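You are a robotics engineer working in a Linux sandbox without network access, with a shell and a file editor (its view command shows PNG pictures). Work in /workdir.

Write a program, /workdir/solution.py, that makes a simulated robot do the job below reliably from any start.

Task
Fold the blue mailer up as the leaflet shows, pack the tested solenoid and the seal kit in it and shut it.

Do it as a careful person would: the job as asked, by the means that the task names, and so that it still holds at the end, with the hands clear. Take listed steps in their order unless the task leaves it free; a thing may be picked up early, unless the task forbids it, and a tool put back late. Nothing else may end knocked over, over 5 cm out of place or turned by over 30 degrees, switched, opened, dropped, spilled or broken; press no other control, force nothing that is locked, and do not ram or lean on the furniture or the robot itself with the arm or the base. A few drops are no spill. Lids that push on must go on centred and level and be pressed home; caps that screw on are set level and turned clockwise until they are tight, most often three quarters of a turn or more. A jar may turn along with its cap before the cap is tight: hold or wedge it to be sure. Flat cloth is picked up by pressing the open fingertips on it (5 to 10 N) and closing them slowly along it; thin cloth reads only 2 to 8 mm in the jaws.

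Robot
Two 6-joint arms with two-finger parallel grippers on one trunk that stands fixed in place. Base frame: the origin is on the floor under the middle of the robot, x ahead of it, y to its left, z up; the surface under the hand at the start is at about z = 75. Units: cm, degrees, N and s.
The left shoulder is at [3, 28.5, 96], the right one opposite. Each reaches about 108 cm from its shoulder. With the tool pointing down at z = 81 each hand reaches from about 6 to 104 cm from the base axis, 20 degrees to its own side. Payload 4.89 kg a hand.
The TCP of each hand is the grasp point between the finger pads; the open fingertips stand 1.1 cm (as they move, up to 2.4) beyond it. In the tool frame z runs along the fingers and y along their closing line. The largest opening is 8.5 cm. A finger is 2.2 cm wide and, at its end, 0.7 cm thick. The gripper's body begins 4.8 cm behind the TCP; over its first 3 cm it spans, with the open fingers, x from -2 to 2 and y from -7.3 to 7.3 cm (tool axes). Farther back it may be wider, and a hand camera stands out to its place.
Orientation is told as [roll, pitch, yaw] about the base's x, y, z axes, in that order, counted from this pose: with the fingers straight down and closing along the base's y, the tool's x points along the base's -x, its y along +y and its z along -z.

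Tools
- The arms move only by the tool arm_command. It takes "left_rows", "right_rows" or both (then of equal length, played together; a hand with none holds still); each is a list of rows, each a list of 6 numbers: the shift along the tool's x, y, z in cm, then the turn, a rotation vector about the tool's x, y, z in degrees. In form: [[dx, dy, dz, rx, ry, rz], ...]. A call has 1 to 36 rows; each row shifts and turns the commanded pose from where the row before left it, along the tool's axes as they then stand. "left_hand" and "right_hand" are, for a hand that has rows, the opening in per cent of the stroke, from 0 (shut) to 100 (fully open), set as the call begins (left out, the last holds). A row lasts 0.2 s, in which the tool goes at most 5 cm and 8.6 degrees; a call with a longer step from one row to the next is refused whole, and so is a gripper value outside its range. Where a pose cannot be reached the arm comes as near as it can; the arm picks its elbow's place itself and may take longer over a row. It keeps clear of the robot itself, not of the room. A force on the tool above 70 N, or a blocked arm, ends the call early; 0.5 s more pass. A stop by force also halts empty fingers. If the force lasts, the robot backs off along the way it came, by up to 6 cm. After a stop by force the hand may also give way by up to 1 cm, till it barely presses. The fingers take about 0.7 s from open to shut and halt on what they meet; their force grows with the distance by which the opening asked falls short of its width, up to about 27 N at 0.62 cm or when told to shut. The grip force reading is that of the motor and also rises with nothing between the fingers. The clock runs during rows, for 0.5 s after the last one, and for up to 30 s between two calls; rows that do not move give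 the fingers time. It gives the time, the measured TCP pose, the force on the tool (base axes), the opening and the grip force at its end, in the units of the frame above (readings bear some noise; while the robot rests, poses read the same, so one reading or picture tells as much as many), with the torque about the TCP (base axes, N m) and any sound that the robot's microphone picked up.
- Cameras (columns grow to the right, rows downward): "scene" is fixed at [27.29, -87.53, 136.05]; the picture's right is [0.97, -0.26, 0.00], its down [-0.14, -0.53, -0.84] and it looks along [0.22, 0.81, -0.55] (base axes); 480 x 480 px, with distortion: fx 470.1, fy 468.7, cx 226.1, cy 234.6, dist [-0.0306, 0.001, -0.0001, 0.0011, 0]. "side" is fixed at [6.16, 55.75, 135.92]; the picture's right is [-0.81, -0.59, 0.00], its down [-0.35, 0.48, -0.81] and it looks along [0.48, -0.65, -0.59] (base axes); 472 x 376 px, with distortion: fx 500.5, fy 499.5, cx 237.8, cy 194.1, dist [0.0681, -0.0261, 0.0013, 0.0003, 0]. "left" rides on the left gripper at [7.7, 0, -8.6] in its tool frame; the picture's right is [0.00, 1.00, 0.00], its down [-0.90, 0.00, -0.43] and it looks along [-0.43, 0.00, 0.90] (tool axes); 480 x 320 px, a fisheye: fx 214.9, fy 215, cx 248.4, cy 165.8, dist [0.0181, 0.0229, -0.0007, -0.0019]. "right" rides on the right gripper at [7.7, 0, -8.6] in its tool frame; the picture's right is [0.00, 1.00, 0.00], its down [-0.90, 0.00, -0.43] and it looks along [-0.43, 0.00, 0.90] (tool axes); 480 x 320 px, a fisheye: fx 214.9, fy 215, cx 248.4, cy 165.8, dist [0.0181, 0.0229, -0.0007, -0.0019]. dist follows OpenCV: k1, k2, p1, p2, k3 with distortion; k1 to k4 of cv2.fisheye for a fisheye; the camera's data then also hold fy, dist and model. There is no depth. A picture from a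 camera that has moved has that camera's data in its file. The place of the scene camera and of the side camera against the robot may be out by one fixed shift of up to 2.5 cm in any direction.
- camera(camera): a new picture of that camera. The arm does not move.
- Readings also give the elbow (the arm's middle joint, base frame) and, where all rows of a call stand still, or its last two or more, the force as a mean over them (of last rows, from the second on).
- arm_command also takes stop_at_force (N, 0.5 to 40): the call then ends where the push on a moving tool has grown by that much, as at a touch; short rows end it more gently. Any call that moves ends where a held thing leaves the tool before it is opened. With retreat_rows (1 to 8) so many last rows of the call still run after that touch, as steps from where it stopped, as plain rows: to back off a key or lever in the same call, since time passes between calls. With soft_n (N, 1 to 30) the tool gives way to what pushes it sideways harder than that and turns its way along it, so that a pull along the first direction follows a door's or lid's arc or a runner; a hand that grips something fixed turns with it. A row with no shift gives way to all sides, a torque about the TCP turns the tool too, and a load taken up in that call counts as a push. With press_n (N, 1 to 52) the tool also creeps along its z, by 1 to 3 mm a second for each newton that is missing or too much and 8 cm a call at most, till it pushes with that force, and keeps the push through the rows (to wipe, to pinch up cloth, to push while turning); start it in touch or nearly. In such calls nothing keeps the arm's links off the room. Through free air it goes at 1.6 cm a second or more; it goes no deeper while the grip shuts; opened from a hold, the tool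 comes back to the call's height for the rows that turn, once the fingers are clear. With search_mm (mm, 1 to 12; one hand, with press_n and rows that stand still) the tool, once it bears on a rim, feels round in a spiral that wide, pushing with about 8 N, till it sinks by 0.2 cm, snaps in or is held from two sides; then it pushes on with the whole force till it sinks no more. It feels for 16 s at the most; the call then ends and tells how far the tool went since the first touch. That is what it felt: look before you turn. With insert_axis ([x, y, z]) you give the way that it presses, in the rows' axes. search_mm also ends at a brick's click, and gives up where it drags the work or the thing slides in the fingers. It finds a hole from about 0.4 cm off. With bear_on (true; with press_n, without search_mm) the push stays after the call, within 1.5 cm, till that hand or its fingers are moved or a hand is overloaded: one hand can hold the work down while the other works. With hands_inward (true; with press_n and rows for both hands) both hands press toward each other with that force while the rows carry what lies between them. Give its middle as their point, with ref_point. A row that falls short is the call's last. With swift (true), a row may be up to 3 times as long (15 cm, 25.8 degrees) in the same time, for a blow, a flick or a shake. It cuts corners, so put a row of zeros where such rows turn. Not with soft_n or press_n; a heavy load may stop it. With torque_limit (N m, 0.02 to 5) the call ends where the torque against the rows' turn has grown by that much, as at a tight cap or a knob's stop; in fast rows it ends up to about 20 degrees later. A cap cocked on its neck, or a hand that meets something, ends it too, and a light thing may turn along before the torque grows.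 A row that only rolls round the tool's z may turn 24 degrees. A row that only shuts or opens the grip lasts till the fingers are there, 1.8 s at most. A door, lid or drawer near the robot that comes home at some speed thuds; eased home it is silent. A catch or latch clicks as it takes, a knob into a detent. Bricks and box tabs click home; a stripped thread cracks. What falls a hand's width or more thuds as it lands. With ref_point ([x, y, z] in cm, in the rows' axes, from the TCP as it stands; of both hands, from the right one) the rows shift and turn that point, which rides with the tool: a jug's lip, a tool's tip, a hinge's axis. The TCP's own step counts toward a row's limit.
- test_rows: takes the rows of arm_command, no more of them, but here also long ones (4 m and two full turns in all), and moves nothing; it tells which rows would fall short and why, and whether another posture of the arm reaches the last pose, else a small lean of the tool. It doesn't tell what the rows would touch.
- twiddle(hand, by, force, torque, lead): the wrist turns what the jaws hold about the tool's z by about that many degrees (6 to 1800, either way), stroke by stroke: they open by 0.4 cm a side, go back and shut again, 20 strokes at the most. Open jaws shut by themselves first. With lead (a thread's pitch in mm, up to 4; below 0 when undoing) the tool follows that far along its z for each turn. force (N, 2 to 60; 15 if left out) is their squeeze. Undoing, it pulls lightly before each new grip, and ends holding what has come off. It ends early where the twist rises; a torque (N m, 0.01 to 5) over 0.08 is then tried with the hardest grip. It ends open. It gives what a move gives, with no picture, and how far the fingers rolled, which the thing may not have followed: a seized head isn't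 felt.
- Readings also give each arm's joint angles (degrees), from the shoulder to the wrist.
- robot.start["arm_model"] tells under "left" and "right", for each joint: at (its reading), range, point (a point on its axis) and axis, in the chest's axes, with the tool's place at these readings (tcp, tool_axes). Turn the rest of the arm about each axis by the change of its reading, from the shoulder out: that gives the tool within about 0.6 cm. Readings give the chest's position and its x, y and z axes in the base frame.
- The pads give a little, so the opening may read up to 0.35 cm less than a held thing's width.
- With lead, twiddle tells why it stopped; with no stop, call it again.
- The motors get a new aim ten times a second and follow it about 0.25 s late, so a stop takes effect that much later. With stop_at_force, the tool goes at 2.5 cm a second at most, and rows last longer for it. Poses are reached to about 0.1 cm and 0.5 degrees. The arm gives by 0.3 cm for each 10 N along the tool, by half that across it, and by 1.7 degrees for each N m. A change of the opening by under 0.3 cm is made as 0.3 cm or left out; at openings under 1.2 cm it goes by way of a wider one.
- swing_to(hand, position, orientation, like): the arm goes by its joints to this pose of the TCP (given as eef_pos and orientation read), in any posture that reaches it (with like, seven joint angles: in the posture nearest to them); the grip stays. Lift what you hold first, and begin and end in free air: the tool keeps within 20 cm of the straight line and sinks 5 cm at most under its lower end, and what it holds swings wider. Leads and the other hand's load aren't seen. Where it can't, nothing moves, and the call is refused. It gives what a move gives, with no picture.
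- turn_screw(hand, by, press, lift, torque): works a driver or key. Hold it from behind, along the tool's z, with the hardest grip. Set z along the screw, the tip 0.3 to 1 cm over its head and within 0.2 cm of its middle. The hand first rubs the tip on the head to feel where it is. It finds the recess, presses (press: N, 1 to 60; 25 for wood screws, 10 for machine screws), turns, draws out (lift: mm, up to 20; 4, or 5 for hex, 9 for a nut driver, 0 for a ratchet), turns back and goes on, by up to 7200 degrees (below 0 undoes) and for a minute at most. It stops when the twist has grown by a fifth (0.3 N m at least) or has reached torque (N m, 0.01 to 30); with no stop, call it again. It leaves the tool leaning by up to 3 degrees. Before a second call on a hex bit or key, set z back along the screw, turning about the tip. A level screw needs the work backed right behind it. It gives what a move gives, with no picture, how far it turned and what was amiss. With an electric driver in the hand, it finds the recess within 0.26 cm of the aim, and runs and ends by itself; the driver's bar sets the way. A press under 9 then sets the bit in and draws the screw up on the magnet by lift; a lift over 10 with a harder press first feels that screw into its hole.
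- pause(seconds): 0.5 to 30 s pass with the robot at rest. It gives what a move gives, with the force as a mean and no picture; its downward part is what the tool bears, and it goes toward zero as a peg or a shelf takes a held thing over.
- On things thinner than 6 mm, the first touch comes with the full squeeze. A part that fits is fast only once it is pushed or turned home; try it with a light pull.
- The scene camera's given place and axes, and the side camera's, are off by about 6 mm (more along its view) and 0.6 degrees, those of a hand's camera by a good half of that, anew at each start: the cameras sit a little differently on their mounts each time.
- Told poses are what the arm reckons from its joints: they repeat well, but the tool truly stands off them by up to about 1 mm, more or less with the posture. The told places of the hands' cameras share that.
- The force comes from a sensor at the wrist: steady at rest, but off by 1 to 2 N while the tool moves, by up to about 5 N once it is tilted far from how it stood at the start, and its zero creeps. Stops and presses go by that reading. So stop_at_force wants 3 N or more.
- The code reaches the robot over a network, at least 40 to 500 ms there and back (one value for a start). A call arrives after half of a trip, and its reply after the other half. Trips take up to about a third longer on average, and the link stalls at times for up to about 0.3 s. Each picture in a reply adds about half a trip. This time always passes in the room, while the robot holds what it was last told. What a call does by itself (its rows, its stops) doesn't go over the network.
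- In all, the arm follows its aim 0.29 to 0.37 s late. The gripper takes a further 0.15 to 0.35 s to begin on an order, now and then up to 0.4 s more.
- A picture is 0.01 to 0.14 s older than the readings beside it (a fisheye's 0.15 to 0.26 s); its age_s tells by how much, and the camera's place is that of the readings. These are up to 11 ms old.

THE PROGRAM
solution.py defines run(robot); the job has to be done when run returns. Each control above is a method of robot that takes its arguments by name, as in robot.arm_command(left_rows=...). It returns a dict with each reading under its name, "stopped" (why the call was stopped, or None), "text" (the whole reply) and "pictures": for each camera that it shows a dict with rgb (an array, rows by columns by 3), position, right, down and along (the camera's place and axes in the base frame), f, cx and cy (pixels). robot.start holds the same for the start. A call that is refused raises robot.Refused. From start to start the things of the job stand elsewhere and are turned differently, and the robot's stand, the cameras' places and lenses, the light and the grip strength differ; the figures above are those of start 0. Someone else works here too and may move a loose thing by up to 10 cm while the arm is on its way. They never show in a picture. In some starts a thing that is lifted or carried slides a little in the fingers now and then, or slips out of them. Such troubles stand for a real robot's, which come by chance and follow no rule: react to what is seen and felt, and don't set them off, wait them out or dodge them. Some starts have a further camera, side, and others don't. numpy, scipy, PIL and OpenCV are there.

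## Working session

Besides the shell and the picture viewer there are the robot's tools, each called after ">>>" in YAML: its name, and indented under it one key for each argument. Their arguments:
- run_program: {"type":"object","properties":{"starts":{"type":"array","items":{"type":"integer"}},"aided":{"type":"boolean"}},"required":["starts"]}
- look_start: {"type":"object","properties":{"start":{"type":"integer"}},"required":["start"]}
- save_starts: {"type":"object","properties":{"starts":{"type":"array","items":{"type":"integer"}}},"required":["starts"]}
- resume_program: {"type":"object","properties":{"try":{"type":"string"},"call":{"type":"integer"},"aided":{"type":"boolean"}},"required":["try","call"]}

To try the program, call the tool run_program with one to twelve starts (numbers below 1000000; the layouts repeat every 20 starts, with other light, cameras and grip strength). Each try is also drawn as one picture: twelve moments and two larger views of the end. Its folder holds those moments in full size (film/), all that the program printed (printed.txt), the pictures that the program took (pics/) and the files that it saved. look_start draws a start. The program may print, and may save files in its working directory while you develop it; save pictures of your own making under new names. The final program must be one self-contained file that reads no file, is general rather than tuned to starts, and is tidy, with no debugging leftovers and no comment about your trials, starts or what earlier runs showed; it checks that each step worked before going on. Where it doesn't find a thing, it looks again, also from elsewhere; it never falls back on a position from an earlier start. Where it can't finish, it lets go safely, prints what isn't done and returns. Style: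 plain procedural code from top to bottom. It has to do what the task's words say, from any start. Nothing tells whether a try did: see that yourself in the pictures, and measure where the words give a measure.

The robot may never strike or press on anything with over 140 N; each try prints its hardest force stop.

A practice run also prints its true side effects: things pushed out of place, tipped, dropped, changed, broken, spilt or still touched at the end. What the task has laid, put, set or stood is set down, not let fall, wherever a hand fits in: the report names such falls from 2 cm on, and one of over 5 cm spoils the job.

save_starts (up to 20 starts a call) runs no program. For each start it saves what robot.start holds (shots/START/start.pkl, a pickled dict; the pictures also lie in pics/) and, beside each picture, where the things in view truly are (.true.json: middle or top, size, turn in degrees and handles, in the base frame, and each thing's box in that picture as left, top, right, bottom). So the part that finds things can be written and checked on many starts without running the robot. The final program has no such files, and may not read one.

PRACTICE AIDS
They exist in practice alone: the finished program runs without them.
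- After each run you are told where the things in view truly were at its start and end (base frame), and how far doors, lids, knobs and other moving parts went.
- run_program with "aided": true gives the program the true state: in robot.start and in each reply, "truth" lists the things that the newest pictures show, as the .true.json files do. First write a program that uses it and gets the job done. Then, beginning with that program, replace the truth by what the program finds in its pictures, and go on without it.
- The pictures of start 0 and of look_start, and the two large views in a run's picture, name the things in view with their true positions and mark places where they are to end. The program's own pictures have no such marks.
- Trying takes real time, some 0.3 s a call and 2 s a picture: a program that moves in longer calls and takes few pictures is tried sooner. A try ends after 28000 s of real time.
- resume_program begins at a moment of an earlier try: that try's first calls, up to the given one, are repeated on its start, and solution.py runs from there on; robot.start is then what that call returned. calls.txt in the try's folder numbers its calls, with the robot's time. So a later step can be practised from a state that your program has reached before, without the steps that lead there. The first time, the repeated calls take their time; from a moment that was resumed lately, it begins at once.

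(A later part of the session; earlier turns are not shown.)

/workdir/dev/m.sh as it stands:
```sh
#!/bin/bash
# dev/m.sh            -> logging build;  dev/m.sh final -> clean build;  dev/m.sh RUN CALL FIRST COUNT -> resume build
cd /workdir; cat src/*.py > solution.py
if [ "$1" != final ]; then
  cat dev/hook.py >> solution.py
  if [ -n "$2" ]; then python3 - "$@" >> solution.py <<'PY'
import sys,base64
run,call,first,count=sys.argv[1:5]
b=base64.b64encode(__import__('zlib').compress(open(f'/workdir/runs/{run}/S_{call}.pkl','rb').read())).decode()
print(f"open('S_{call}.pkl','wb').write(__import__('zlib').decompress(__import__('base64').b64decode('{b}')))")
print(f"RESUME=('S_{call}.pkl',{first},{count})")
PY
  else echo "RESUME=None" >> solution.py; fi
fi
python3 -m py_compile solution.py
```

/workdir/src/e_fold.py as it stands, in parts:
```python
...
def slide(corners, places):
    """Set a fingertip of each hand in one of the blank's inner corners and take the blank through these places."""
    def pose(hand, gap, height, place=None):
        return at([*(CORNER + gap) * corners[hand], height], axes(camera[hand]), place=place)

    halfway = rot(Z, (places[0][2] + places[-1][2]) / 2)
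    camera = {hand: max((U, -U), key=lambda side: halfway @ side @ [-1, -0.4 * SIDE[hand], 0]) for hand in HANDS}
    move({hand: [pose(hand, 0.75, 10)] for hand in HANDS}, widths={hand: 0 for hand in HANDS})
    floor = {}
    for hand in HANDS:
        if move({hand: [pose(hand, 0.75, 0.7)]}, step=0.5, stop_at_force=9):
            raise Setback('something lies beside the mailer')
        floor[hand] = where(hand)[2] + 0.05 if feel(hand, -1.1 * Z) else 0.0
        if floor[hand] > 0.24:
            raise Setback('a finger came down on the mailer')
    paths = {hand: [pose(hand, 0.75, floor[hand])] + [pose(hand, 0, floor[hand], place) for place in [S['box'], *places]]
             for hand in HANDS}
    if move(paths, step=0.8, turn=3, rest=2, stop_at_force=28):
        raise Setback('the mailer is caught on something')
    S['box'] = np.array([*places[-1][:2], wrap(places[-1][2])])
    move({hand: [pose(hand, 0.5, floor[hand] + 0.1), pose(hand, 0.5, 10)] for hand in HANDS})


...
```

```bash
cd /workdir && grep -n -v "^  @@ s" runs/089_start337/log.txt | sed -n 38,125p | cut -c1-330
```

```text
42:#32 line_up.make_room.rise | l 34.3,1.2,27.7 F1,0,0 w3.15
43:#33 line_up.look.view_from | l 22.0,3.5,30.5 F0,0,-0 | r -13.4,-10.4,30.6 F0,0,0
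44:#34 line_up.look.view_from.snap
45:#35 line_up.look.view_from.snap
46:  @@ mailer [ 56.65 -12.78  68.49] err [0.05 0.12 0.49] mech [0.03 0.13 0.5 ]  0.964
47:#36 line_up.slide | l 16.2,7.1,10.0 F0,0,-0 | r -16.0,-7.0,10.0 F1,0,1
48:#37 line_up.slide | l 16.0,7.0,0.7 F1,1,1
49:#38 line_up.slide.feel | l 16.0,7.0,0.0 F0,0,1 touch
50:#39 line_up.slide | r -16.0,-7.0,0.7 F-0,0,-0
51:#40 line_up.slide.feel | r -16.0,-6.9,0.0 F0,1,1 touch
52:#41 line_up.slide | l 15.3,6.3,0.0 F1,0,0 | r -15.4,-6.3,0.0 F-1,-0,0
53:    abs (array([56.38,  3.8 , 77.43]), [-0.2, 0.7, 0.1], array([56.41,  3.79, 77.48])) (array([ 56.89, -29.38,  77.4 ]), [0.0, -0.9, 0.0], array([ 56.9 , -29.34,  77.45]))
54:#42 line_up.slide | l 15.6,8.1,0.0 F2,1,-0 | r -15.0,-4.6,-0.0 F-2,0,1 || box[55.2,-11.9,75.2]68
55:    abs (array([54.88,  4.71, 77.43]), [0.0, 2.0, -0.4], array([54.89,  4.7 , 77.48])) (array([ 55.41, -28.44,  77.39]), [-0.6, -1.5, 0.6], array([ 55.38, -28.43,  77.45]))
56:#43 line_up.slide | l 15.9,9.8,0.1 F2,1,0 | r -14.7,-2.9,0.0 F-2,-1,0 || box[53.7,-11.0,75.2]68
57:    abs (array([53.4 ,  5.64, 77.5 ]), [0.3, 2.5, 0.0], array([53.37,  5.61, 77.48])) (array([ 53.92, -27.54,  77.42]), [0.3, -2.6, 0.1], array([ 53.86, -27.52,  77.45]))
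58:#44 line_up.slide | l 16.2,11.5,0.1 F0,0,-0 | r -14.5,-1.1,-0.0 F-0,1,0 || box[52.1,-10.0,75.2]68
59:    abs (array([51.9 ,  6.55, 77.47]), [0.0, 0.4, -0.2], array([51.86,  6.52, 77.48])) (array([ 52.35, -26.64,  77.38]), [-1.1, -0.1, 0.5], array([ 52.35, -26.6 ,  77.45]))
60:#45 line_up.slide | l 16.5,13.3,0.1 F1,0,-0 | r -14.2,0.6,0.0 F-1,0,-0 || box[50.6,-9.1,75.2]68
61:    abs (array([50.32,  7.48, 77.46]), [0.3, 1.2, -0.3], array([50.34,  7.43, 77.48])) (array([ 50.88, -25.73,  77.42]), [-0.9, -1.2, -0.1], array([ 50.83, -25.69,  77.45]))
62:#46 line_up.slide | l 16.8,15.0,0.1 F1,-0,0 | r -13.9,2.4,0.0 F-1,0,0 || box[49.1,-8.2,75.2]68
63:    abs (array([48.84,  8.36, 77.47]), [0.7, 1.2, 0.0], array([48.82,  8.35, 77.48])) (array([ 49.36, -24.83,  77.42]), [-0.3, -0.6, 0.1], array([ 49.31, -24.78,  77.45]))
64:#47 line_up.slide | l 17.1,16.8,0.1 F1,0,-0 | r -13.6,4.1,0.0 F-1,-0,0 || box[47.6,-7.3,75.2]68
65:    abs (array([47.33,  9.28, 77.47]), [0.3, 1.1, -0.3], array([47.3 ,  9.26, 77.48])) (array([ 47.84, -23.89,  77.4 ]), [0.1, -0.8, 0.5], array([ 47.79, -23.87,  77.45]))
66:#48 line_up.slide | l 17.4,16.8,0.2 F-0,-0,2 | r -13.9,5.8,0.0 F0,-0,-0 || box[46.8,-7.0,75.2]65
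67:    abs (array([47.44,  9.56, 77.61]), [0.0, -0.5, 2.0], array([47.38,  9.55, 77.48])) (array([ 46.2 , -23.56,  77.43]), [0.2, 0.1, -0.3], array([ 46.14, -23.55,  77.45]))
68:#49 line_up.slide | l 17.7,15.3,0.2 F-1,2,5 | r -14.9,9.2,0.2 F0,-2,4 || box[45.8,-6.9,75.2]57
69:    abs (array([48.94,  9.32, 77.64]), [-2.1, 0.0, 4.6], array([48.95,  9.25, 77.48])) (array([ 42.65, -23.27,  77.57]), [1.6, -0.4, 3.7], array([ 42.56, -23.25,  77.45]))
70:#50 line_up.slide | l 17.7,13.4,0.3 F1,2,5 | r -15.5,12.4,0.3 F0,-2,5 || box[45.3,-7.0,75.2]49
71:    abs (array([50.68,  8.58, 77.65]), [-1.1, 2.0, 5.5], array([50.64,  8.56, 77.48])) (array([ 39.45, -22.67,  77.66]), [1.7, -0.5, 5.4], array([ 39.26, -22.56,  77.45]))
72:#51 line_up.slide | l 17.2,11.8,0.2 F3,2,6 | r -15.7,16.0,0.3 F-2,-3,9 || box[44.4,-7.1,75.2]41
73:    abs (array([52.01,  7.57, 77.64]), [-1.0, 3.2, 5.7], array([52.03,  7.48, 77.48])) (array([ 36.01, -21.54,  77.69]), [2.0, -2.5, 8.8], array([ 35.94, -21.48,  77.45]))
74:#52 line_up.slide | l 16.3,10.3,0.3 F2,2,6 | r -15.6,19.5,0.3 F-1,-3,10 || box[43.7,-7.3,75.2]34
75:    abs (array([53.09,  6.14, 77.69]), [-0.7, 2.9, 6.0], array([53.11,  6.05, 77.48])) (array([ 32.82, -20.12,  77.68]), [2.7, -1.8, 9.7], array([ 32.7 , -20.05,  77.45]))
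76:#53 line_up.slide | l 15.0,8.9,0.3 F3,2,5 | r -15.1,23.1,0.3 F-1,-1,10 || box[42.9,-7.5,75.2]27
77:    abs (array([53.81,  4.42, 77.68]), [-1.1, 3.8, 5.3], array([53.83,  4.3 , 77.48])) (array([ 29.63, -18.33,  77.68]), [0.5, -1.7, 9.9], array([ 29.6 , -18.3 ,  77.45]))
78:#54 line_up.slide | l 13.6,6.5,0.3 F1,4,7 | r -13.8,25.2,0.3 F-2,-1,10 || box[43.0,-7.6,75.2]20
79:    abs (array([55.57,  2.3 , 77.7 ]), [-3.0, 2.6, 7.5], array([55.61,  2.27, 77.48])) (array([ 28.15, -16.36,  77.7 ]), [0.6, -2.3, 9.7], array([ 28.15, -16.27,  77.45]))
80:#55 line_up.slide | l 13.2,5.1,0.3 F0,-2,4 | r -12.9,25.6,0.3 F-1,0,8 touch || box[43.5,-7.6,75.2]17
81:  !!SETBACK the mailer is caught on something
82:#56 back_off.withdraw | l 13.2,5.2,10.1 F0,0,-1
83:#57 back_off.withdraw.rise | l 13.3,5.3,31.6 F1,0,-1
84:#58 back_off.withdraw
85:#59 back_off.withdraw | r -12.9,25.5,10.0 F-0,0,-1
86:#60 back_off.withdraw.rise | r -12.9,25.5,31.6 F0,1,1
87:#61 back_off.withdraw
88:== line up the blank 61
89:#62 line_up.look.view_from | l 21.9,3.6,30.5 F0,0,-0 | r -13.4,-10.4,30.6 F1,1,-0
90:#63 line_up.look.view_from.snap
91:#64 line_up.look.view_from.snap
92:  @@ mailer [43.51 -7.57 16.99] err [ 0.01  0.13 -0.01] mech [13.15 -5.08 51.49]  0.972
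93:  @@ mailer [43.48 -7.57 16.95] err [-0.02  0.13 -0.05] mech [ 0.01  0.13 -0.01]  0.971
94:#65 line_up.slide | l 16.1,7.1,10.0 F0,0,0 | r -16.1,-7.1,10.2 F-1,-0,1
95:#66 line_up.slide | l 16.1,7.1,0.8 F0,1,-0
96:#67 line_up.slide.feel | l 16.0,7.1,0.0 F1,1,1 touch
97:#68 line_up.slide | r -16.1,-7.1,0.6 F-0,1,-0
98:#69 line_up.slide.feel | r -16.1,-7.1,-0.0 F-1,0,2 touch
99:#70 line_up.slide | l 15.3,6.4,0.1 F1,1,-1 | r -15.3,-6.3,0.1 F-2,-1,1
100:    abs (array([56.26,  2.98, 77.49]), [1.0, 1.5, -0.8], array([56.3 ,  2.92, 77.46])) (array([ 30.63, -18.05,  77.46]), [-1.8, -1.6, 0.9], array([ 30.67, -18.06,  77.44]))
101:#71 line_up.slide | l 15.0,6.5,0.1 F1,1,-0 | r -15.7,-6.2,0.1 F-1,-0,0 || box[43.2,-7.5,75.2]17
102:    abs (array([55.95,  3.05, 77.48]), [0.9, 1.3, -0.4], array([55.94,  3.01, 77.46])) (array([ 30.29, -18.02,  77.48]), [-0.9, -0.4, 0.1], array([ 30.31, -17.97,  77.44]))
103:#72 line_up.slide | l 14.7,6.7,0.1 F2,1,-1 | r -16.0,-5.9,0.1 F-2,-1,1 || box[42.8,-7.4,75.2]17
104:    abs (array([55.55,  3.12, 77.52]), [1.3, 1.4, -0.7], array([55.58,  3.1 , 77.46])) (array([ 29.91, -17.92,  77.49]), [-1.3, -1.1, 1.1], array([ 29.94, -17.88,  77.44]))
105:#73 line_up.slide | l 14.3,6.9,0.1 F2,1,-0 | r -16.3,-5.8,0.0 F-1,-0,1 || box[42.4,-7.3,75.2]17
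106:    abs (array([55.17,  3.21, 77.53]), [1.8, 1.5, -0.4], array([55.22,  3.19, 77.46])) (array([ 29.61, -17.88,  77.43]), [-0.6, -0.6, 1.2], array([ 29.58, -17.79,  77.44]))
107:#74 line_up.slide | l 14.0,7.1,0.1 F2,0,0 | r -16.6,-5.6,0.0 F-1,-1,-0 || box[42.1,-7.2,75.2]17
108:    abs (array([54.86,  3.28, 77.48]), [1.6, 0.8, 0.0], array([54.86,  3.28, 77.46])) (array([ 29.22, -17.79,  77.43]), [-0.9, -0.8, -0.3], array([ 29.22, -17.7 ,  77.44]))
109:#75 line_up.slide | l 13.7,7.2,0.1 F1,1,-1 | r -17.0,-5.5,0.0 F-1,-0,0 || box[41.7,-7.2,75.2]17
110:    abs (array([54.5 ,  3.32, 77.5 ]), [1.0, 1.2, -0.9], array([54.5 ,  3.37, 77.46])) (array([ 28.83, -17.73,  77.43]), [-1.0, -0.6, 0.3], array([ 28.86, -17.61,  77.44]))
111:#76 line_up.slide | l 13.3,7.4,0.1 F1,1,-1 | r -17.3,-5.3,0.0 F-1,0,0 || box[41.3,-7.1,75.2]17
112:    abs (array([54.05,  3.43, 77.48]), [0.7, 1.1, -0.7], array([54.14,  3.46, 77.46])) (array([ 28.47, -17.67,  77.4 ]), [-1.3, 0.0, 0.3], array([ 28.5 , -17.52,  77.44]))
113:#77 line_up.slide | l 13.8,6.6,0.2 F-1,2,4 | r -17.4,-4.4,0.0 F-0,-1,0 || box[41.4,-7.0,75.2]14
114:    abs (array([54.74,  2.8 , 77.62]), [-1.4, 1.5, 3.8], array([54.84,  2.81, 77.46])) (array([ 28.08, -16.9 ,  77.44]), [-0.2, -0.8, 0.4], array([ 28.15, -16.81,  77.44]))
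115:#78 line_up.slide | l 15.7,3.7,0.3 F-0,3,4 | r -16.8,-2.4,0.1 F-1,-0,0 || box[42.8,-6.9,75.2]6
116:    abs (array([57.45,  0.6 , 77.65]), [-1.1, 2.7, 4.3], array([57.56,  0.63, 77.46])) (array([ 28.14, -14.74,  77.46]), [-0.5, -0.5, 0.3], array([ 28.15, -14.63,  77.44]))
117:#79 line_up.slide | l 16.3,1.1,0.3 F1,3,4 | r -16.9,0.1,0.1 F-1,-0,0 || box[43.1,-6.8,75.2]-3
118:    abs (array([58.72, -1.75, 77.69]), [0.6, 2.9, 4.3], array([58.72, -1.74, 77.46])) (array([ 27.32, -12.38,  77.45]), [-0.5, -0.3, 0.0], array([ 27.31, -12.26,  77.44]))
119:#80 line_up.slide | l 15.7,6.7,10.0 F-0,1,-1 | r -15.8,-6.9,10.0 F0,-1,0
120:#81 line_up.look.lift_hands.rise | l 15.8,6.8,27.7 F-0,1,-1
121:#82 line_up.look.lift_hands.rise | r -15.9,-6.9,27.6 F-1,0,-0
122:#83 line_up.look.view_from | l 3.5,19.4,30.5 F0,0,-1 | r 6.1,-18.5,30.6 F-1,0,-0
123:#84 line_up.look.view_from.snap
124:#85 line_up.look.view_from.snap
125:  @@ mailer [43.21 -6.71 -2.58] err [0.01 0.09 0.42] mech [-0.19 -0.2  -0.84]  0.961
126:  @@ mailer [43.22 -6.72 -2.53] err [0.02 0.08 0.47] mech [0.01 0.09 0.42]  0.961
127:#86 line_up.slide | l -16.1,7.0,10.1 F-0,0,-1 | r 16.0,-7.1,10.0 F-1,-0,0
128:#87 line_up.slide | l -16.0,7.0,0.8 F0,1,-0
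129:#88 line_up.slide.feel | l -16.0,7.0,0.0 F0,1,0 touch
```

```bash
cd /workdir && for d in runs/085_start32*; do echo $d; grep -E "line_up.slide \|.*\| r|push_back.slide \|.*\| r" $d/log.txt | grep -v ",10\.[0-9] \|,9\.9 " | cut -c1-150; done; grep -n "def card" -A32 src/b_vision.py | head -90
```

```text
runs/085_start320
#59 line_up.slide | l -15.8,5.0,0.0 F-1,1,1 | r 12.8,-11.9,0.0 F1,-0,-0
#124 front_wall.push_back.slide | l -15.0,5.1,0.2 F-0,-2,6 | r 15.6,4.7,0.0 F0,-0,0
runs/085_start321
#57 line_up.slide | l -16.2,0.6,0.1 F-2,0,-1 | r 9.3,-20.8,0.1 F1,-1,0
#58 line_up.slide | l -14.4,2.4,0.1 F-1,1,-2 | r 7.6,-22.6,0.0 F1,0,1
#122 front_wall.push_back.slide | l -15.3,1.2,0.1 F-4,-0,-0 | r 15.4,0.6,0.0 F3,-0,1
runs/085_start322
#76 line_up.slide | l -10.8,-1.0,0.1 F0,0,0 | r 20.3,-13.1,0.1 F-1,0,-1
#141 front_wall.push_back.slide | l -15.1,9.3,0.2 F-0,-2,6 | r 15.6,9.0,0.0 F1,-1,1
runs/085_start323
#57 line_up.slide | l -2.6,-16.6,-0.0 F-1,0,-1 | r 22.8,4.8,-0.0 F1,0,0
#58 line_up.slide | l 5.1,-21.8,-0.0 F-1,-2,0 | r 15.1,9.9,-0.0 F1,2,0
#122 front_wall.push_back.slide | l -15.2,0.6,-0.0 F-2,-0,-0 | r 15.4,1.1,0.1 F2,0,1
runs/085_start324
#40 line_up.slide | l -10.3,-18.8,0.0 F-2,-0,0 | r 15.1,2.6,-0.1 F0,-0,-0
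#41 line_up.slide | l -9.7,-19.5,0.0 F-1,-0,0 | r 14.6,3.2,-0.1 F-0,-1,-0
#106 front_wall.push_back.slide | l -15.1,0.4,0.1 F-0,-1,0 | r 15.5,0.6,-0.1 F0,-0,-1
runs/085_start325
#41 line_up.slide | l -4.0,-11.4,0.1 F-2,-3,-0 | r 21.5,9.9,0.0 F3,2,0
#42 line_up.slide | l 0.5,-15.2,0.0 F-1,-3,0 | r 17.0,13.6,0.0 F2,2,0
#107 front_wall.push_back.slide | l -15.4,0.6,0.2 F-1,-2,6 | r 15.2,0.7,0.0 F2,-1,-0
runs/085_start326
#41 line_up.slide | l 12.7,2.5,0.1 F2,-0,-0 | r -20.3,-0.1,0.0 F-2,-0,-0
#42 line_up.slide | l 12.9,-0.1,0.1 F2,0,-0 | r -20.2,2.4,0.0 F-1,-0,0
#54 line_up.slide | l -15.6,10.5,0.0 F-2,2,-0 | r 9.7,-11.0,0.1 F3,-2,0
#55 line_up.slide | l -7.2,16.1,0.1 F-1,0,-0 | r -9.3,-17.3,0.2 F1,0,0
#56 line_up.slide | l -3.1,15.3,0.1 F-1,-0,0 | r -13.5,-16.4,0.1 F0,0,0
#121 front_wall.push_back.slide | l -15.4,1.3,0.3 F1,-3,6 | r 15.3,0.3,0.1 F-1,0,0
runs/085_start327
#41 line_up.slide | l -13.6,1.1,0.1 F-3,2,-0 | r 17.7,-10.3,-0.0 F4,-2,-1
#106 front_wall.push_back.slide | l -15.3,4.2,0.2 F-2,-2,5 | r 15.4,3.9,0.1 F1,-0,0
runs/085_start328
#57 line_up.slide | l -14.9,-12.6,0.1 F0,-0,1 | r 14.1,3.4,0.0 F1,-0,0
#122 front_wall.push_back.slide | l -15.3,4.3,0.2 F-1,-2,6 | r 15.3,4.8,0.0 F-0,-1,0
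runs/085_start329
#41 line_up.slide | l -9.1,0.6,0.0 F-4,2,0 | r 19.5,-16.5,-0.0 F4,-2,-0
#105 front_wall.push_back.slide | l -15.4,0.8,0.2 F-0,-3,7 | r 15.4,0.6,0.1 F-0,-0,-0
92:def card(folds):
93-    """The mailer's panels with its creases at these angles; a side that is well up is taken to be rolled over."""
94-    def bent(points, axis, at, angle):
95-        hinge = np.array([at * (axis is V), at * (axis is U), 0.15])
96-        return (points - hinge) @ rot(U if axis is U else -V, angle).T + hinge
97-
98-    def pair(name, points, at):
99-        return [bent(points, V, at, folds[f'{hand} {name}']) * [SIDE[hand], 1, 1] for hand in HANDS]
100-
101-    top = [LID, bent(FLAP, U, 23.11, folds['flap'])] + pair('wing', WING, 8.23)
102-    back = [WALL] + pair('back ear', EAR, 9) + [bent(p, U, 12.12, folds['lid']) for p in top]
103-    panels = [FLOOR] + [bent(p, U, 5.65, folds['back']) for p in back]
104-    panels += [bent(p, U, 5.65, folds['front']) * [1, -1, 1] for p in [WALL] + pair('front ear', EAR, 9)]
105-    for hand in HANDS:
106-        angle = folds[hand + ' side']
107-        side = [OUTER, bent(INNER, V, 15.83, min(2 * angle, 180) * (angle > 42))]
108-        panels += [(bent(p, V, 9.33, angle) + np.array([0.2, 0, 0.2]) * angle / 90) * [SIDE[hand], 1, 1] for p in side]
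109-    return panels
110-
111-
112-def silhouette(pic, place, panels):
113-    mask = np.zeros(pic['clear'].shape, np.uint8)
114-    pixels = np.round(project(pic, to_base(place, np.vstack(panels))) * 16).astype(np.int32)
115-    for rim in np.split(pixels, np.cumsum([len(p) for p in panels])[:-1]):
116-        cv2.fillPoly(mask, [rim], 1, shift=4)
117-    return mask
118-
119-
120-def blue_card(pic):
121-    """The mailer in a picture: the large blue parts, with the deep shade and whatever else they enclose."""
122-    _, labels, stats, _ = cv2.connectedComponentsWithStats(pic['blue'])
123-    areas = stats[:, cv2.CC_STAT_AREA] * (np.arange(len(stats)) > 0)
124-    mask = (areas >= max(0.35 * areas.max(), 1))[labels].astype(np.uint8)
```

```bash
cd /workdir && ls runs/089_start337; sed -n 1,42p runs/089_start337/log.txt | cut -c1-200 | grep -E "==|#3[0-5]"; grep -n "^FLOOR\|^WALL\|^EAR\|^OUTER\|^INNER\|^LID\|^FLAP\|^WING" src/b_vision.py; sed -n 129,160p runs/089_start337/log.txt | grep -v abs | cut -c1-200
```

```text
S_0.pkl
S_11.pkl
S_61.pkl
calls.txt
film
film.png
log.txt
map.png
pics
printed.txt
solution.py
== find the mailer and the things to pack 0
== line up the blank 11
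#30 line_up.make_room.set_down | l 34.4,1.1,3.4 F1,-0,-0 w3.15
#31 line_up.make_room.set_down.rise | l 34.4,1.1,11.6 F1,1,-0 w3.15
#32 line_up.make_room.rise | l 34.3,1.2,27.7 F1,0,0 w3.15
77:FLOOR = panel([(-9.33, -5.65), (9.33, -5.65), (9.33, 5.65), (-9.33, 5.65)])
78:WALL = panel([(-9, 5.65), (9, 5.65), (9, 12.12), (-9, 12.12)])
79:EAR = panel([(9, 5.8), (14.05, 5.8), (14.05, 10.6), (11.6, 11.9), (9, 11.9)])
80:OUTER = panel([(9.33, -5.65), (15.83, -5.65), (15.83, 5.65), (9.33, 5.65)])
81:INNER = panel([(15.83, -5.3), (22.9, -4.95), (22.9, 4.95), (15.83, 5.3)])
82:LID = panel([(-8.23, 12.12), (8.23, 12.12), (8.23, 23.11), (-8.23, 23.11)])
83:WING = panel([(8.23, 12.5), (9.7, 12.95), (11.5, 14.35), (13.5, 17.1), (13.5, 20.5), (8.23, 22.5)])
84:FLAP = panel([(-7.6, 23.11), (7.6, 23.11), (7.6, 27.4), (6.3, 28.95), (-6.3, 28.95), (-7.6, 27.4)])
86:EARS = [f'{hand} {wall} ear' for hand in HANDS for wall in ('back', 'front')]
88:WINGS = [f'{hand} wing' for hand in HANDS]
#88 line_up.slide.feel | l -16.0,7.0,0.0 F0,1,0 touch
#89 line_up.slide | r 16.1,-7.1,0.8 F-1,-0,1
#90 line_up.slide.feel | r 16.1,-7.1,-0.0 F-0,0,1 touch
#91 line_up.slide | l -15.4,6.4,0.0 F-1,1,-1 | r 15.4,-6.4,0.0 F0,-0,1
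#92 line_up.slide | l -15.4,6.3,0.0 F-1,2,-0 | r 15.4,-6.4,0.0 F1,-1,1
#93 line_up.slide | l -15.4,6.3,0.0 F-2,2,-0 | r 15.4,-6.4,0.0 F1,-1,0
#94 line_up.slide | l -15.3,6.2,0.0 F-3,2,-0 | r 15.4,-6.5,0.0 F3,-1,0
#95 line_up.slide | l -15.3,6.2,0.0 F-3,2,0 | r 15.4,-6.5,0.0 F3,-1,0
#96 line_up.slide | l -15.4,6.2,0.0 F-2,2,0 | r 15.4,-6.5,0.0 F3,-1,0
#97 line_up.slide | l -15.4,6.1,0.0 F-2,2,-0 | r 15.4,-6.5,0.0 F2,-0,0
#98 line_up.slide | l -15.4,6.9,0.0 F-2,1,-1 | r 14.7,-7.3,0.0 F1,-1,-0 || box[42.9,-6.9,75.2]-5
#99 line_up.slide | l -15.4,9.0,0.0 F-3,3,-1 | r 12.1,-9.6,0.0 F3,-2,-0 || box[41.6,-6.9,75.2]-14
#100 line_up.slide | l -14.5,11.0,0.0 F-2,2,-1 | r 9.9,-11.6,-0.0 F1,-1,0 || box[40.9,-7.0,75.2]-23
#101 line_up.slide | l -13.5,12.7,0.1 F-1,2,-0 | r 7.1,-13.4,0.0 F1,-1,1 || box[40.0,-6.9,75.2]-32
#102 line_up.slide | l -13.0,14.0,0.0 F-1,3,-1 | r 3.5,-14.8,0.0 F2,-2,0 || box[38.5,-6.9,75.2]-40
#103 line_up.slide | l -12.5,15.0,0.0 F-1,2,-1 | r -0.7,-16.1,0.0 F-0,-0,-0 || box[36.6,-7.0,75.2]-49
#104 line_up.slide | l -11.9,15.7,0.0 F-0,3,-1 | r -4.9,-16.8,-0.0 F-0,-2,-0 || box[34.8,-6.9,75.2]-58
#105 line_up.slide | l -9.4,16.0,0.0 F0,1,-1 | r -7.4,-17.1,-0.0 F-1,-1,3 || box[34.8,-6.9,75.2]-66
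```

```bash
cd /workdir && cp -r src dev/src_run087 && sed -i 's/floor\[hand\] = where(hand)\[2\] + 0.05 if feel(hand, -1.1 \* Z) else 0.0/floor[hand] = where(hand)[2] - 0.04 if feel(hand, -1.1 * Z) else 0.0/; s/if floor\[hand\] > 0.24:/if floor[hand] > 0.15:/' src/e_fold.py && diff src/e_fold.py dev/src_run087/e_fold.py; dev/m.sh 089_start337 11 1 1
```

```text
17,18c17,18
<         floor[hand] = where(hand)[2] - 0.04 if feel(hand, -1.1 * Z) else 0.0
<         if floor[hand] > 0.15:
---
>         floor[hand] = where(hand)[2] + 0.05 if feel(hand, -1.1 * Z) else 0.0
>         if floor[hand] > 0.24:
```

>>> resume_program:
  try: "089_start337"
  call: 11
  aided: true

```text
start 337: the program ran to its end; ended at 149 s after 53 calls; force stops 0; side effects: none; picture: runs/090_start337/film.png
truly, at the start (base frame, cm): blue mailer middle [56.6, -12.9, 75.1], turned 68.0 degrees; tested solenoid middle [43.9, 19.9, 76.2], turned -11.0 degrees; blue mailer inside top [56.2, -12.8, 75.3], turned 68.0 degrees; seal kit middle [33.1, -44.6, 75.9], turned 66.0 degrees; blue mailer right inner wall middle [63.9, 5.4, 75.1], turned to 0.0 degrees (shut 90.0, open 0.0); blue mailer right wall top middle [62.6, 2.1, 75.1], turned to 0.0 degrees (shut 90.0, open 0.0); blue mailer right outer wall middle [61.2, -1.2, 75.1], turned to -0.0 degrees (shut 90.0, open 0.0); blue mailer right front ear middle [69.0, -5.5, 75.1], turned to -0.0 degrees (shut 90.0, open 0.0); blue mailer right back ear middle [52.7, 1.0, 75.1], turned to 0.0 degrees (shut 90.0, open 0.0); leaflet middle [82.8, -15.9, 88.3], turned -94.0 degrees; blue mailer front wall middle [64.8, -16.2, 75.1], turned to 0.0 degrees (shut 90.0, open 0.0); blue mailer right lid wing middle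 [44.1, 3.5, 75.1], turned to 0.0 degrees (shut 90.0, open 0.0); blue mailer back wall middle [48.3, -9.6, 75.1], turned to -0.0 degrees (shut 90.0, open 0.0); red spool middle [43.5, -55.1, 77.6], turned -90.0 degrees; gold spool middle [43.5, -59.7, 77.5], turned -90.0 degrees; blue mailer left front ear middle [60.5, -26.8, 75.1], turned to -0.0 degrees (shut 90.0, open 0.0)
truly, at the end (base frame, cm): blue mailer middle [34.8, -7.0, 75.2], turned -89.0 degrees; tested solenoid middle [68.0, 19.5, 76.2], turned 90.0 degrees; blue mailer inside top [35.2, -7.0, 75.3], turned -89.0 degrees; seal kit middle [33.1, -44.6, 75.9], turned 66.0 degrees; blue mailer left back ear middle [43.5, 4.6, 75.2], turned to 0.1 degrees (shut 90.0, open 0.0); blue mailer right back ear middle [43.8, -18.4, 75.2], turned to 0.1 degrees (shut 90.0, open 0.0); blue mailer left lid wing middle [52.4, 3.8, 75.2], turned to 0.0 degrees (shut 90.0, open 0.0); blue mailer right lid wing middle [52.6, -17.4, 75.2], turned to 0.1 degrees (shut 90.0, open 0.0); blue mailer right inner wall middle [35.1, -26.7, 75.2], turned to -0.0 degrees (shut 90.0, open 0.0); blue mailer right wall top middle [35.0, -23.2, 75.2], turned to 0.0 degrees (shut 90.0, open 0.0); blue mailer left inner wall middle [34.6, 12.7, 75.2], turned to -0.0 degrees (shut 90.0, open 0.0); blue mailer left wall top middle [34.6, 9.2, 75.2], turned to 0.2 degrees (shut 90.0, open 0.0); blue mailer right outer wall middle [35.0, -19.6, 75.2], turned to 0.1 degrees (shut 90.0, open 0.0); blue mailer left outer wall middle [34.7, 5.6, 75.1], turned to -0.0 degrees (shut 90.0, open 0.0); blue mailer lid middle [52.5, -6.8, 75.1], turned to 0.0 degrees (shut 90.0, open 0.0); blue mailer back wall middle [43.8, -6.9, 75.2], turned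 to -0.0 degrees (shut 90.0, open 0.0)
truly, parts that move: blue mailer right inner wall turns from 90 (shut) to 0 (open) degrees: 0 at the start, 0 to 0 on the way, -0 at the end; blue mailer right wall top turns from 90 (shut) to 0 (open) degrees: 0 at the start, 0 to 0 on the way, 0 at the end; blue mailer right outer wall turns from 90 (shut) to 0 (open) degrees: -0 at the start, -0 to 0.1 on the way, 0.1 at the end; blue mailer right front ear turns from 90 (shut) to 0 (open) degrees: -0 at the start, -0 to 0.1 on the way, 0.1 at the end; blue mailer right back ear turns from 90 (shut) to 0 (open) degrees: 0 at the start, 0 to 0.1 on the way, 0.1 at the end; blue mailer front wall turns from 90 (shut) to 0 (open) degrees: 0 at the start, 0 to 0.1 on the way, 0 at the end; blue mailer right lid wing turns from 90 (shut) to 0 (open) degrees: 0 at the start, 0 to 0.1 on the way, 0.1 at the end; blue mailer back wall turns from 90 (shut) to 0 (open) degrees: -0 at the start, -0 to -0 on the way, -0 at the end
The mailer is folded, packed and shut.
```

```bash
cd /workdir && grep -E "slide|SETB|mailer" runs/090_start337/log.txt | cut -c1-170
```

```text
  @@ mailer [ 56.66 -12.76  68.56] err [0.06 0.14 0.56] mech [0.15 0.11 0.4 ]  0.965
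  @@ mailer [ 56.66 -12.76  68.54] err [0.06 0.14 0.54] mech [0.06 0.14 0.56]  0.965
#37 line_up.slide | l 16.0,7.1,10.0 F1,0,0 | r -16.2,-7.0,10.1 F0,0,1
#38 line_up.slide | l 16.1,7.1,0.7 F1,0,0
#39 line_up.slide.feel | l 16.1,7.1,0.0 F0,-0,0 touch
#40 line_up.slide | r -16.0,-7.0,0.8 F-0,1,0
#41 line_up.slide.feel | r -16.0,-7.0,0.0 F-0,1,1 touch
#42 line_up.slide | l 17.8,14.1,0.0 F3,2,3 | r -15.3,11.4,0.0 F-2,-0,0 || box[45.3,-6.9,75.1]50
#43 line_up.slide | l 11.2,2.1,0.0 F2,0,0 | r -10.2,27.2,0.3 F-2,-2,7 || box[43.2,-7.2,75.2]-3
#44 line_up.slide | l 11.2,2.1,0.0 F1,-0,-1 | r -10.2,27.2,0.3 F-2,-2,7
#45 line_up.slide | l 15.8,6.8,10.0 F-0,1,-0 | r -15.7,-6.7,10.0 F-0,-0,0 || box[42.9,-7.4,75.2]-3
  @@ mailer [42.89 -7.35 -2.51] err [-0.01  0.05  0.49] mech [ 0.19  0.4  -0.25]  0.962
  @@ mailer [42.91 -7.35 -2.44] err [0.01 0.05 0.56] mech [-0.01  0.05  0.49]  0.963
#51 line_up.slide | l -16.2,6.9,10.1 F0,0,0 | r 16.0,-7.0,10.0 F-0,-0,0
#52 line_up.slide | l -16.0,7.1,0.6 F0,1,-0
#53 line_up.slide.feel | l -15.9,7.1,0.0 F0,1,0 touch
#54 line_up.slide | r 16.0,-7.1,0.7 F-1,0,-0
#55 line_up.slide.feel | r 16.1,-7.1,0.0 F0,-0,1 touch
#56 line_up.slide | l -14.7,11.0,0.0 F-2,2,0 | r 10.8,-10.3,-0.0 F2,-1,2 || box[41.0,-7.0,75.2]-20
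#57 line_up.slide | l -8.0,16.6,0.0 F-0,1,-0 | r -8.5,-16.6,0.0 F1,-1,3 || box[34.7,-7.0,75.2]-70
#58 line_up.slide | l -2.5,15.6,0.0 F0,2,1 | r -13.9,-15.7,-0.0 F3,-2,8 || box[34.9,-7.0,75.2]-89
#59 line_up.slide | l -15.9,6.7,10.0 F-1,1,-1 | r 15.9,-7.0,9.8 F-0,-1,-0
  @@ mailer [ 34.81  -6.92 -89.17] err [ 0.01  0.08 -0.17] mech [-0.05  0.   -1.  ]  0.963
  @@ mailer [ 34.81  -6.92 -89.19] err [ 0.01  0.08 -0.19] mech [ 0.01  0.08 -0.17]  0.962
```

```bash
cd /workdir && cp dev/src_run087/e_fold.py src/e_fold.py && sed -i 's/if move(paths, step=0.8, turn=3, rest=2, stop_at_force=28):/if move(paths, step=0.8, turn=3, rest=2, stop_at_force=28, press_n=3):/' src/e_fold.py && diff src/e_fold.py dev/src_run087/e_fold.py; dev/m.sh 089_start337 11 1 1
```

```text
22c22
<     if move(paths, step=0.8, turn=3, rest=2, stop_at_force=28, press_n=3):
---
>     if move(paths, step=0.8, turn=3, rest=2, stop_at_force=28):
```

>>> resume_program:
  try: "089_start337"
  call: 11
  aided: true

```text
start 337: the program ran to its end; ended at 335 s after 126 calls; force stops 6, the hardest at 70 N; side effects: none; picture: runs/091_start337/film.png
truly, at the start (base frame, cm): blue mailer middle [56.6, -12.9, 75.1], turned 68.0 degrees; tested solenoid middle [43.9, 19.9, 76.2], turned -11.0 degrees; blue mailer inside top [56.2, -12.8, 75.3], turned 68.0 degrees; seal kit middle [33.1, -44.6, 75.9], turned 66.0 degrees; blue mailer right inner wall middle [63.9, 5.4, 75.1], turned to 0.0 degrees (shut 90.0, open 0.0); blue mailer right wall top middle [62.6, 2.1, 75.1], turned to 0.0 degrees (shut 90.0, open 0.0); blue mailer right outer wall middle [61.2, -1.2, 75.1], turned to -0.0 degrees (shut 90.0, open 0.0); blue mailer right front ear middle [69.0, -5.5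, 75.1], turned to -0.0 degrees (shut 90.0, open 0.0); blue mailer right back ear middle [52.7, 1.0, 75.1], turned to 0.0 degrees (shut 90.0, open 0.0); leaflet middle [82.8, -15.9, 88.3], turned -94.0 degrees; blue mailer front wall middle [64.8, -16.2, 75.1], turned to 0.0 degrees (shut 90.0, open 0.0); blue mailer right lid wing middle [44.1, 3.5, 75.1], turned to 0.0 degrees (shut 90.0, open 0.0); blue mailer back wall middle [48.3, -9.6, 75.1], turned to -0.0 degrees (shut 90.0, open 0.0); red spool middle [43.5, -55.1, 77.6], turned -90.0 degrees; gold spool middle [43.5, -59.7, 77.5], turned -90.0 degrees; blue mailer left front ear middle [60.5, -26.8, 75.1], turned to -0.0 degrees (shut 90.0, open 0.0)
truly, at the end (base frame, cm): blue mailer middle [42.2, -7.0, 75.2], turned 10.0 degrees; tested solenoid middle [67.9, 19.4, 76.2], turned 89.0 degrees; blue mailer inside top [42.2, -6.6, 75.3], turned 10.0 degrees; seal kit middle [33.1, -44.6, 75.9], turned 66.0 degrees; blue mailer right front ear middle [55.1, -13.6, 75.2], turned to 0.0 degrees (shut 90.0, open 0.0); blue mailer right lid wing middle [49.6, 12.3, 75.2], turned to 0.0 degrees (shut 90.0, open 0.0); blue mailer front wall middle [43.8, -15.7, 75.2], turned to 0.1 degrees (shut 90.0, open 0.0); leaflet middle [82.8, -15.9, 88.3], turned -94.0 degrees; blue mailer tuck flap middle [37.7, 18.6, 75.2], turned to 0.0 degrees (shut 90.0, open 0.0); blue mailer right outer wall middle [54.6, -4.8, 75.2], turned to 0.0 degrees (shut 90.0, open 0.0); blue mailer right wall top middle [58.2, -4.1, 75.2], turned to 0.0 degrees (shut 90.0, open 0.0); blue mailer right back ear middle [52.0, 3.7, 75.2], turned to 0.7 degrees (shut 90.0, open 0.0); blue mailer lid middle [39.1, 10.4, 75.2], turned to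 0.0 degrees (shut 90.0, open 0.0); blue mailer right inner wall middle [61.6, -3.5, 75.2], turned to -0.0 degrees (shut 90.0, open 0.0); blue mailer left front ear middle [32.5, -17.6, 75.2], turned to -0.0 degrees (shut 90.0, open 0.0)
truly, parts that move: blue mailer right inner wall turns from 90 (shut) to 0 (open) degrees: 0 at the start, 0 to 0 on the way, -0 at the end; blue mailer right wall top turns from 90 (shut) to 0 (open) degrees: 0 at the start, 0 to 0.1 on the way, 0 at the end; blue mailer right outer wall turns from 90 (shut) to 0 (open) degrees: -0 at the start, -0 to -0 on the way, 0 at the end; blue mailer right front ear turns from 90 (shut) to 0 (open) degrees: -0 at the start, -0 to -0 on the way, 0 at the end; blue mailer right back ear turns from 90 (shut) to 0 (open) degrees: 0 at the start, 0 to 0.7 on the way, 0.7 at the end; blue mailer front wall turns from 90 (shut) to 0 (open) degrees: 0 at the start, 0 to 0.1 on the way, 0.1 at the end; blue mailer right lid wing turns from 90 (shut) to 0 (open) degrees: 0 at the start, 0 to 0 on the way, 0 at the end; blue mailer back wall turns from 90 (shut) to 0 (open) degrees: -0 at the start, -0.1 to -0 on the way, -0 at the end
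Setback on the way to line up the blank: stopped in row 4 (right hand): the force on the tool passed its limit at 70 N (the readings are from after the stop); the commanded pose is now the measured one
Setback on the way to line up the blank: stopped in row 27 (right hand): the force on the tool passed its limit at 70 N (the readings are from after the stop); the commanded pose is now the measured one
Setback on the way to line up the blank: stopped in row 4 (right hand): the force on the tool passed its limit at 70 N (the readings are from after the stop); the commanded pose is now the measured one
Setback on the way to line up the blank: stopped in row 5 (right hand): the force on the tool passed its limit at 70 N (the readings are from after the stop); the commanded pose is now the measured one
Setback on the way to line up the blank: stopped in row 3 (right hand): the force on the tool passed its limit at 70 N (the readings are from after the stop); the commanded pose is now the measured one
Setback on the way to line up the blank: stopped in row 4 (right hand): the force on the tool passed its limit at 70 N (the readings are from after the stop); the commanded pose is now the measured one
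Not done: line up the blank
```

```bash
cd /workdir && grep -E "slide|SETB|mailer" runs/091_start337/log.txt | cut -c1-170; head -3 runs/091_start337/printed.txt | cut -c1-300
```

```text
  @@ mailer [ 56.65 -12.77  68.52] err [0.05 0.13 0.52] mech [0.15 0.11 0.4 ]  0.966
  @@ mailer [ 56.67 -12.74  68.54] err [0.07 0.16 0.54] mech [0.05 0.13 0.52]  0.966
#37 line_up.slide | l 16.1,7.1,10.0 F0,0,0 | r -16.2,-7.2,10.0 F0,1,1
#38 line_up.slide | l 16.1,7.1,0.7 F0,0,-0
#39 line_up.slide.feel | l 16.2,7.1,0.0 F1,0,1 touch
#40 line_up.slide | r -16.0,-7.1,0.6 F0,0,0
#41 line_up.slide.feel | r -16.0,-7.0,0.0 F-0,-0,0 touch
#42 line_up.slide | l 17.8,14.0,0.0 F0,3,4 | r -15.4,11.4,-0.0 F-1,-2,4 || box[45.3,-7.0,75.2]50
#43 line_up.slide | l 11.2,2.2,0.0 F3,1,3 | r -10.3,27.3,0.3 F-0,1,0 || box[43.1,-11.1,75.2]12
#44 line_up.slide | l 11.1,2.1,0.0 F2,2,3 | r -10.3,27.3,0.3 F2,-0,5
#45 line_up.slide | l 15.7,6.8,10.0 F-0,1,-0 | r -15.9,-6.9,9.9 F-0,1,0
  @@ mailer [ 42.98 -11.15  11.93] err [ 0.08  0.15 -0.07] mech [  0.19   4.3  -15.25]  0.964
  @@ mailer [ 42.99 -11.15  11.93] err [ 0.09  0.15 -0.07] mech [ 0.08  0.15 -0.07]  0.964
#51 line_up.slide | l 16.0,7.1,10.0 F-0,1,-0 | r -16.1,-7.0,10.0 F-0,1,1
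#52 line_up.slide | l 16.1,7.1,0.7 F0,0,0
#53 line_up.slide.feel | l 16.1,7.1,0.0 F0,1,1 touch
#54 line_up.slide | r -16.0,-7.0,0.8 F-1,-0,1
#55 line_up.slide.feel | r -16.0,-7.0,0.0 F-0,0,1 touch
#56 line_up.slide | l 15.7,6.6,0.0 F0,1,0 | r -15.6,-6.7,0.0 F-0,0,0 !!STOP stopped in row 4 (right hand): the force on the tool passed its limit at 70
  !!SETBACK stopped in row 4 (right hand): the force on the tool passed its limit at 70 N (the readings are from after the stop); the commanded pose is now the measured o
  @@ mailer [ 42.99 -11.13  11.99] err [ 0.09  0.17 -0.01] mech [ 0.09  0.15 -0.07]  0.961
  @@ mailer [ 42.97 -11.13  11.96] err [ 0.07  0.17 -0.04] mech [ 0.09  0.17 -0.01]  0.961
#66 line_up.slide | l 16.1,7.0,10.0 F-0,1,-1 | r -16.1,-7.0,10.1 F-1,0,-0
#67 line_up.slide | l 16.1,7.0,0.8 F0,1,-0
#68 line_up.slide.feel | l 16.1,7.0,0.0 F-0,0,0 touch
#69 line_up.slide | r -16.1,-7.0,0.6 F-1,0,0
#70 line_up.slide.feel | r -16.1,-7.0,0.0 F-0,-0,0 touch
#71 line_up.slide | l 15.5,10.1,0.0 F-0,1,1 | r -15.5,-1.8,0.1 F-0,0,-0 !!STOP stopped in row 27 (right hand): the force on the tool passed its limit at 7 || box[42.2,-7.
  !!SETBACK stopped in row 27 (right hand): the force on the tool passed its limit at 70 N (the readings are from after the stop); the commanded pose is now the measured 
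  @@ mailer [42.31 -6.9  10.52] err [0.11 0.2  0.52] mech [ 0.77 -4.03  1.96]  0.959
  @@ mailer [42.3  -6.9  10.49] err [0.1  0.2  0.49] mech [0.11 0.2  0.52]  0.959
#81 line_up.slide | l 16.0,7.1,10.0 F0,1,-1 | r -16.2,-6.8,10.1 F-1,0,1
#82 line_up.slide | l 16.1,7.0,0.6 F-0,1,-0
#83 line_up.slide.feel | l 16.1,7.0,0.0 F1,0,0 touch
#84 line_up.slide | r -16.1,-7.0,0.8 F-1,0,-1
#85 line_up.slide.feel | r -16.2,-7.0,0.0 F-1,1,0 touch
#86 line_up.slide | l 15.6,6.6,0.0 F0,0,-1 | r -15.6,-6.6,-0.0 F-1,-1,2 !!STOP stopped in row 4 (right hand): the force on the tool passed its limit at 70
  !!SETBACK stopped in row 4 (right hand): the force on the tool passed its limit at 70 N (the readings are from after the stop); the commanded pose is now the measured o
  @@ mailer [42.27 -6.93 10.43] err [0.07 0.17 0.43] mech [0.1  0.2  0.49]  0.957
  @@ mailer [42.25 -6.94 10.38] err [0.05 0.16 0.38] mech [0.07 0.17 0.43]  0.957
#96 line_up.slide | l 16.1,7.1,10.0 F1,0,-1 | r -16.1,-7.0,10.0 F-1,-0,0
#97 line_up.slide | l 16.2,7.2,0.7 F-0,1,-0
#98 line_up.slide.feel | l 16.2,7.2,0.0 F1,0,-0 touch
#99 line_up.slide | r -16.1,-7.0,0.6 F0,0,0
#100 line_up.slide.feel | r -16.1,-7.0,0.0 F-0,0,0 touch
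#101 line_up.slide | l 15.4,6.4,0.0 F0,0,-1 | r -15.4,-6.4,0.0 F-0,0,1 !!STOP stopped in row 5 (right hand): the force on the tool passed its limit at 70
  !!SETBACK stopped in row 5 (right hand): the force on the tool passed its limit at 70 N (the readings are from after the stop); the commanded pose is now the measured o
  @@ mailer [42.28 -6.88 10.35] err [0.08 0.12 0.35] mech [0.05 0.06 0.38]  0.959
  @@ mailer [42.29 -6.88 10.37] err [0.09 0.12 0.37] mech [0.08 0.12 0.35]  0.959
#111 line_up.slide | l 16.0,7.1,10.0 F0,1,-1 | r -16.1,-7.0,10.1 F-0,0,1
#112 line_up.slide | l 16.1,7.1,0.6 F1,1,0
#113 line_up.slide.feel | l 16.1,7.0,0.0 F0,0,0 touch
#114 line_up.slide | r -16.1,-7.0,0.8 F-0,0,0
#115 line_up.slide.feel | r -16.1,-7.0,0.0 F0,1,1 touch
#116 line_up.slide | l 15.9,6.9,0.0 F1,1,-1 | r -15.9,-6.9,0.0 F0,-0,1 !!STOP stopped in row 3 (right hand): the force on the tool passed its limit at 70
  !!SETBACK stopped in row 3 (right hand): the force on the tool passed its limit at 70 N (the readings are from after the stop); the commanded pose is now the measured o
  @@ mailer [42.3  -6.88 10.39] err [0.1  0.12 0.39] mech [0.09 0.12 0.37]  0.957
  @@ mailer [42.31 -6.88 10.42] err [0.11 0.12 0.42] mech [0.1  0.12 0.39]  0.957
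#126 line_up.slide | l 16.1,7.0,10.0 F1,0,-1 | r -16.1,-6.9,10.1 F0,-0,-1
#127 line_up.slide | l 16.1,7.0,0.7 F0,0,-0
#128 line_up.slide.feel | l 16.1,7.0,0.0 F1,0,-0 touch
#129 line_up.slide | r -16.1,-7.1,0.6 F-1,-0,1
#130 line_up.slide.feel | r -16.1,-7.1,-0.0 F-1,-0,1 touch
#131 line_up.slide | l 15.7,6.7,0.0 F0,-0,-1 | r -15.7,-6.7,-0.0 F0,0,-0 !!STOP stopped in row 4 (right hand): the force on the tool passed its limit at 70
  !!SETBACK stopped in row 4 (right hand): the force on the tool passed its limit at 70 N (the readings are from after the stop); the commanded pose is now the measured o
Setback on the way to line up the blank: stopped in row 4 (right hand): the force on the tool passed its limit at 70 N (the readings are from after the stop); the commanded pose is now the measured one
Setback on the way to line up the blank: stopped in row 27 (right hand): the force on the tool passed its limit at 70 N (the readings are from after the stop); the commanded pose is now the measured one
Setback on the way to line up the blank: stopped in row 4 (right hand): the force on the tool passed its limit at 70 N (the readings are from after the stop); the commanded pose is now the measured one
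```

```bash
cd /workdir && cp dev/src_run087/e_fold.py src/e_fold.py && dev/m.sh final; ls runs/091_start337/film runs/091_start337/pics | head -60; grep -h "spots" runs/089_start337/log.txt
```

```text
runs/091_start337/film:
00_11s.png
01_35s.png
02_56s.png
03_84s.png
04_105s.png
05_128s.png
06_148s.png
07_177s.png
08_210s.png
09_251s.png
10_296s.png
11_335s.png

runs/091_start337/pics:
015_right.json
015_right.png
020_left.json
020_left.png
021_right.json
021_right.png
026_left.json
026_left.png
045_left.json
045_left.png
046_right.json
046_right.png
064_left.json
064_left.png
065_right.json
065_right.png
084_left.json
084_left.png
085_right.json
085_right.png
103_left.json
103_left.png
104_right.json
104_right.png
122_left.json
122_left.png
123_right.json
123_right.png
139_left.json
139_left.png
140_right.json
140_right.png
157_left.json
157_left.png
158_right.json
158_right.png
  @@ spots {'back': array([ 34.75,  -7.  , -90.  ]), 'front': array([ 50.,  -7., -90.]), 'work': array([ 50.,  -7., -90.])}
```

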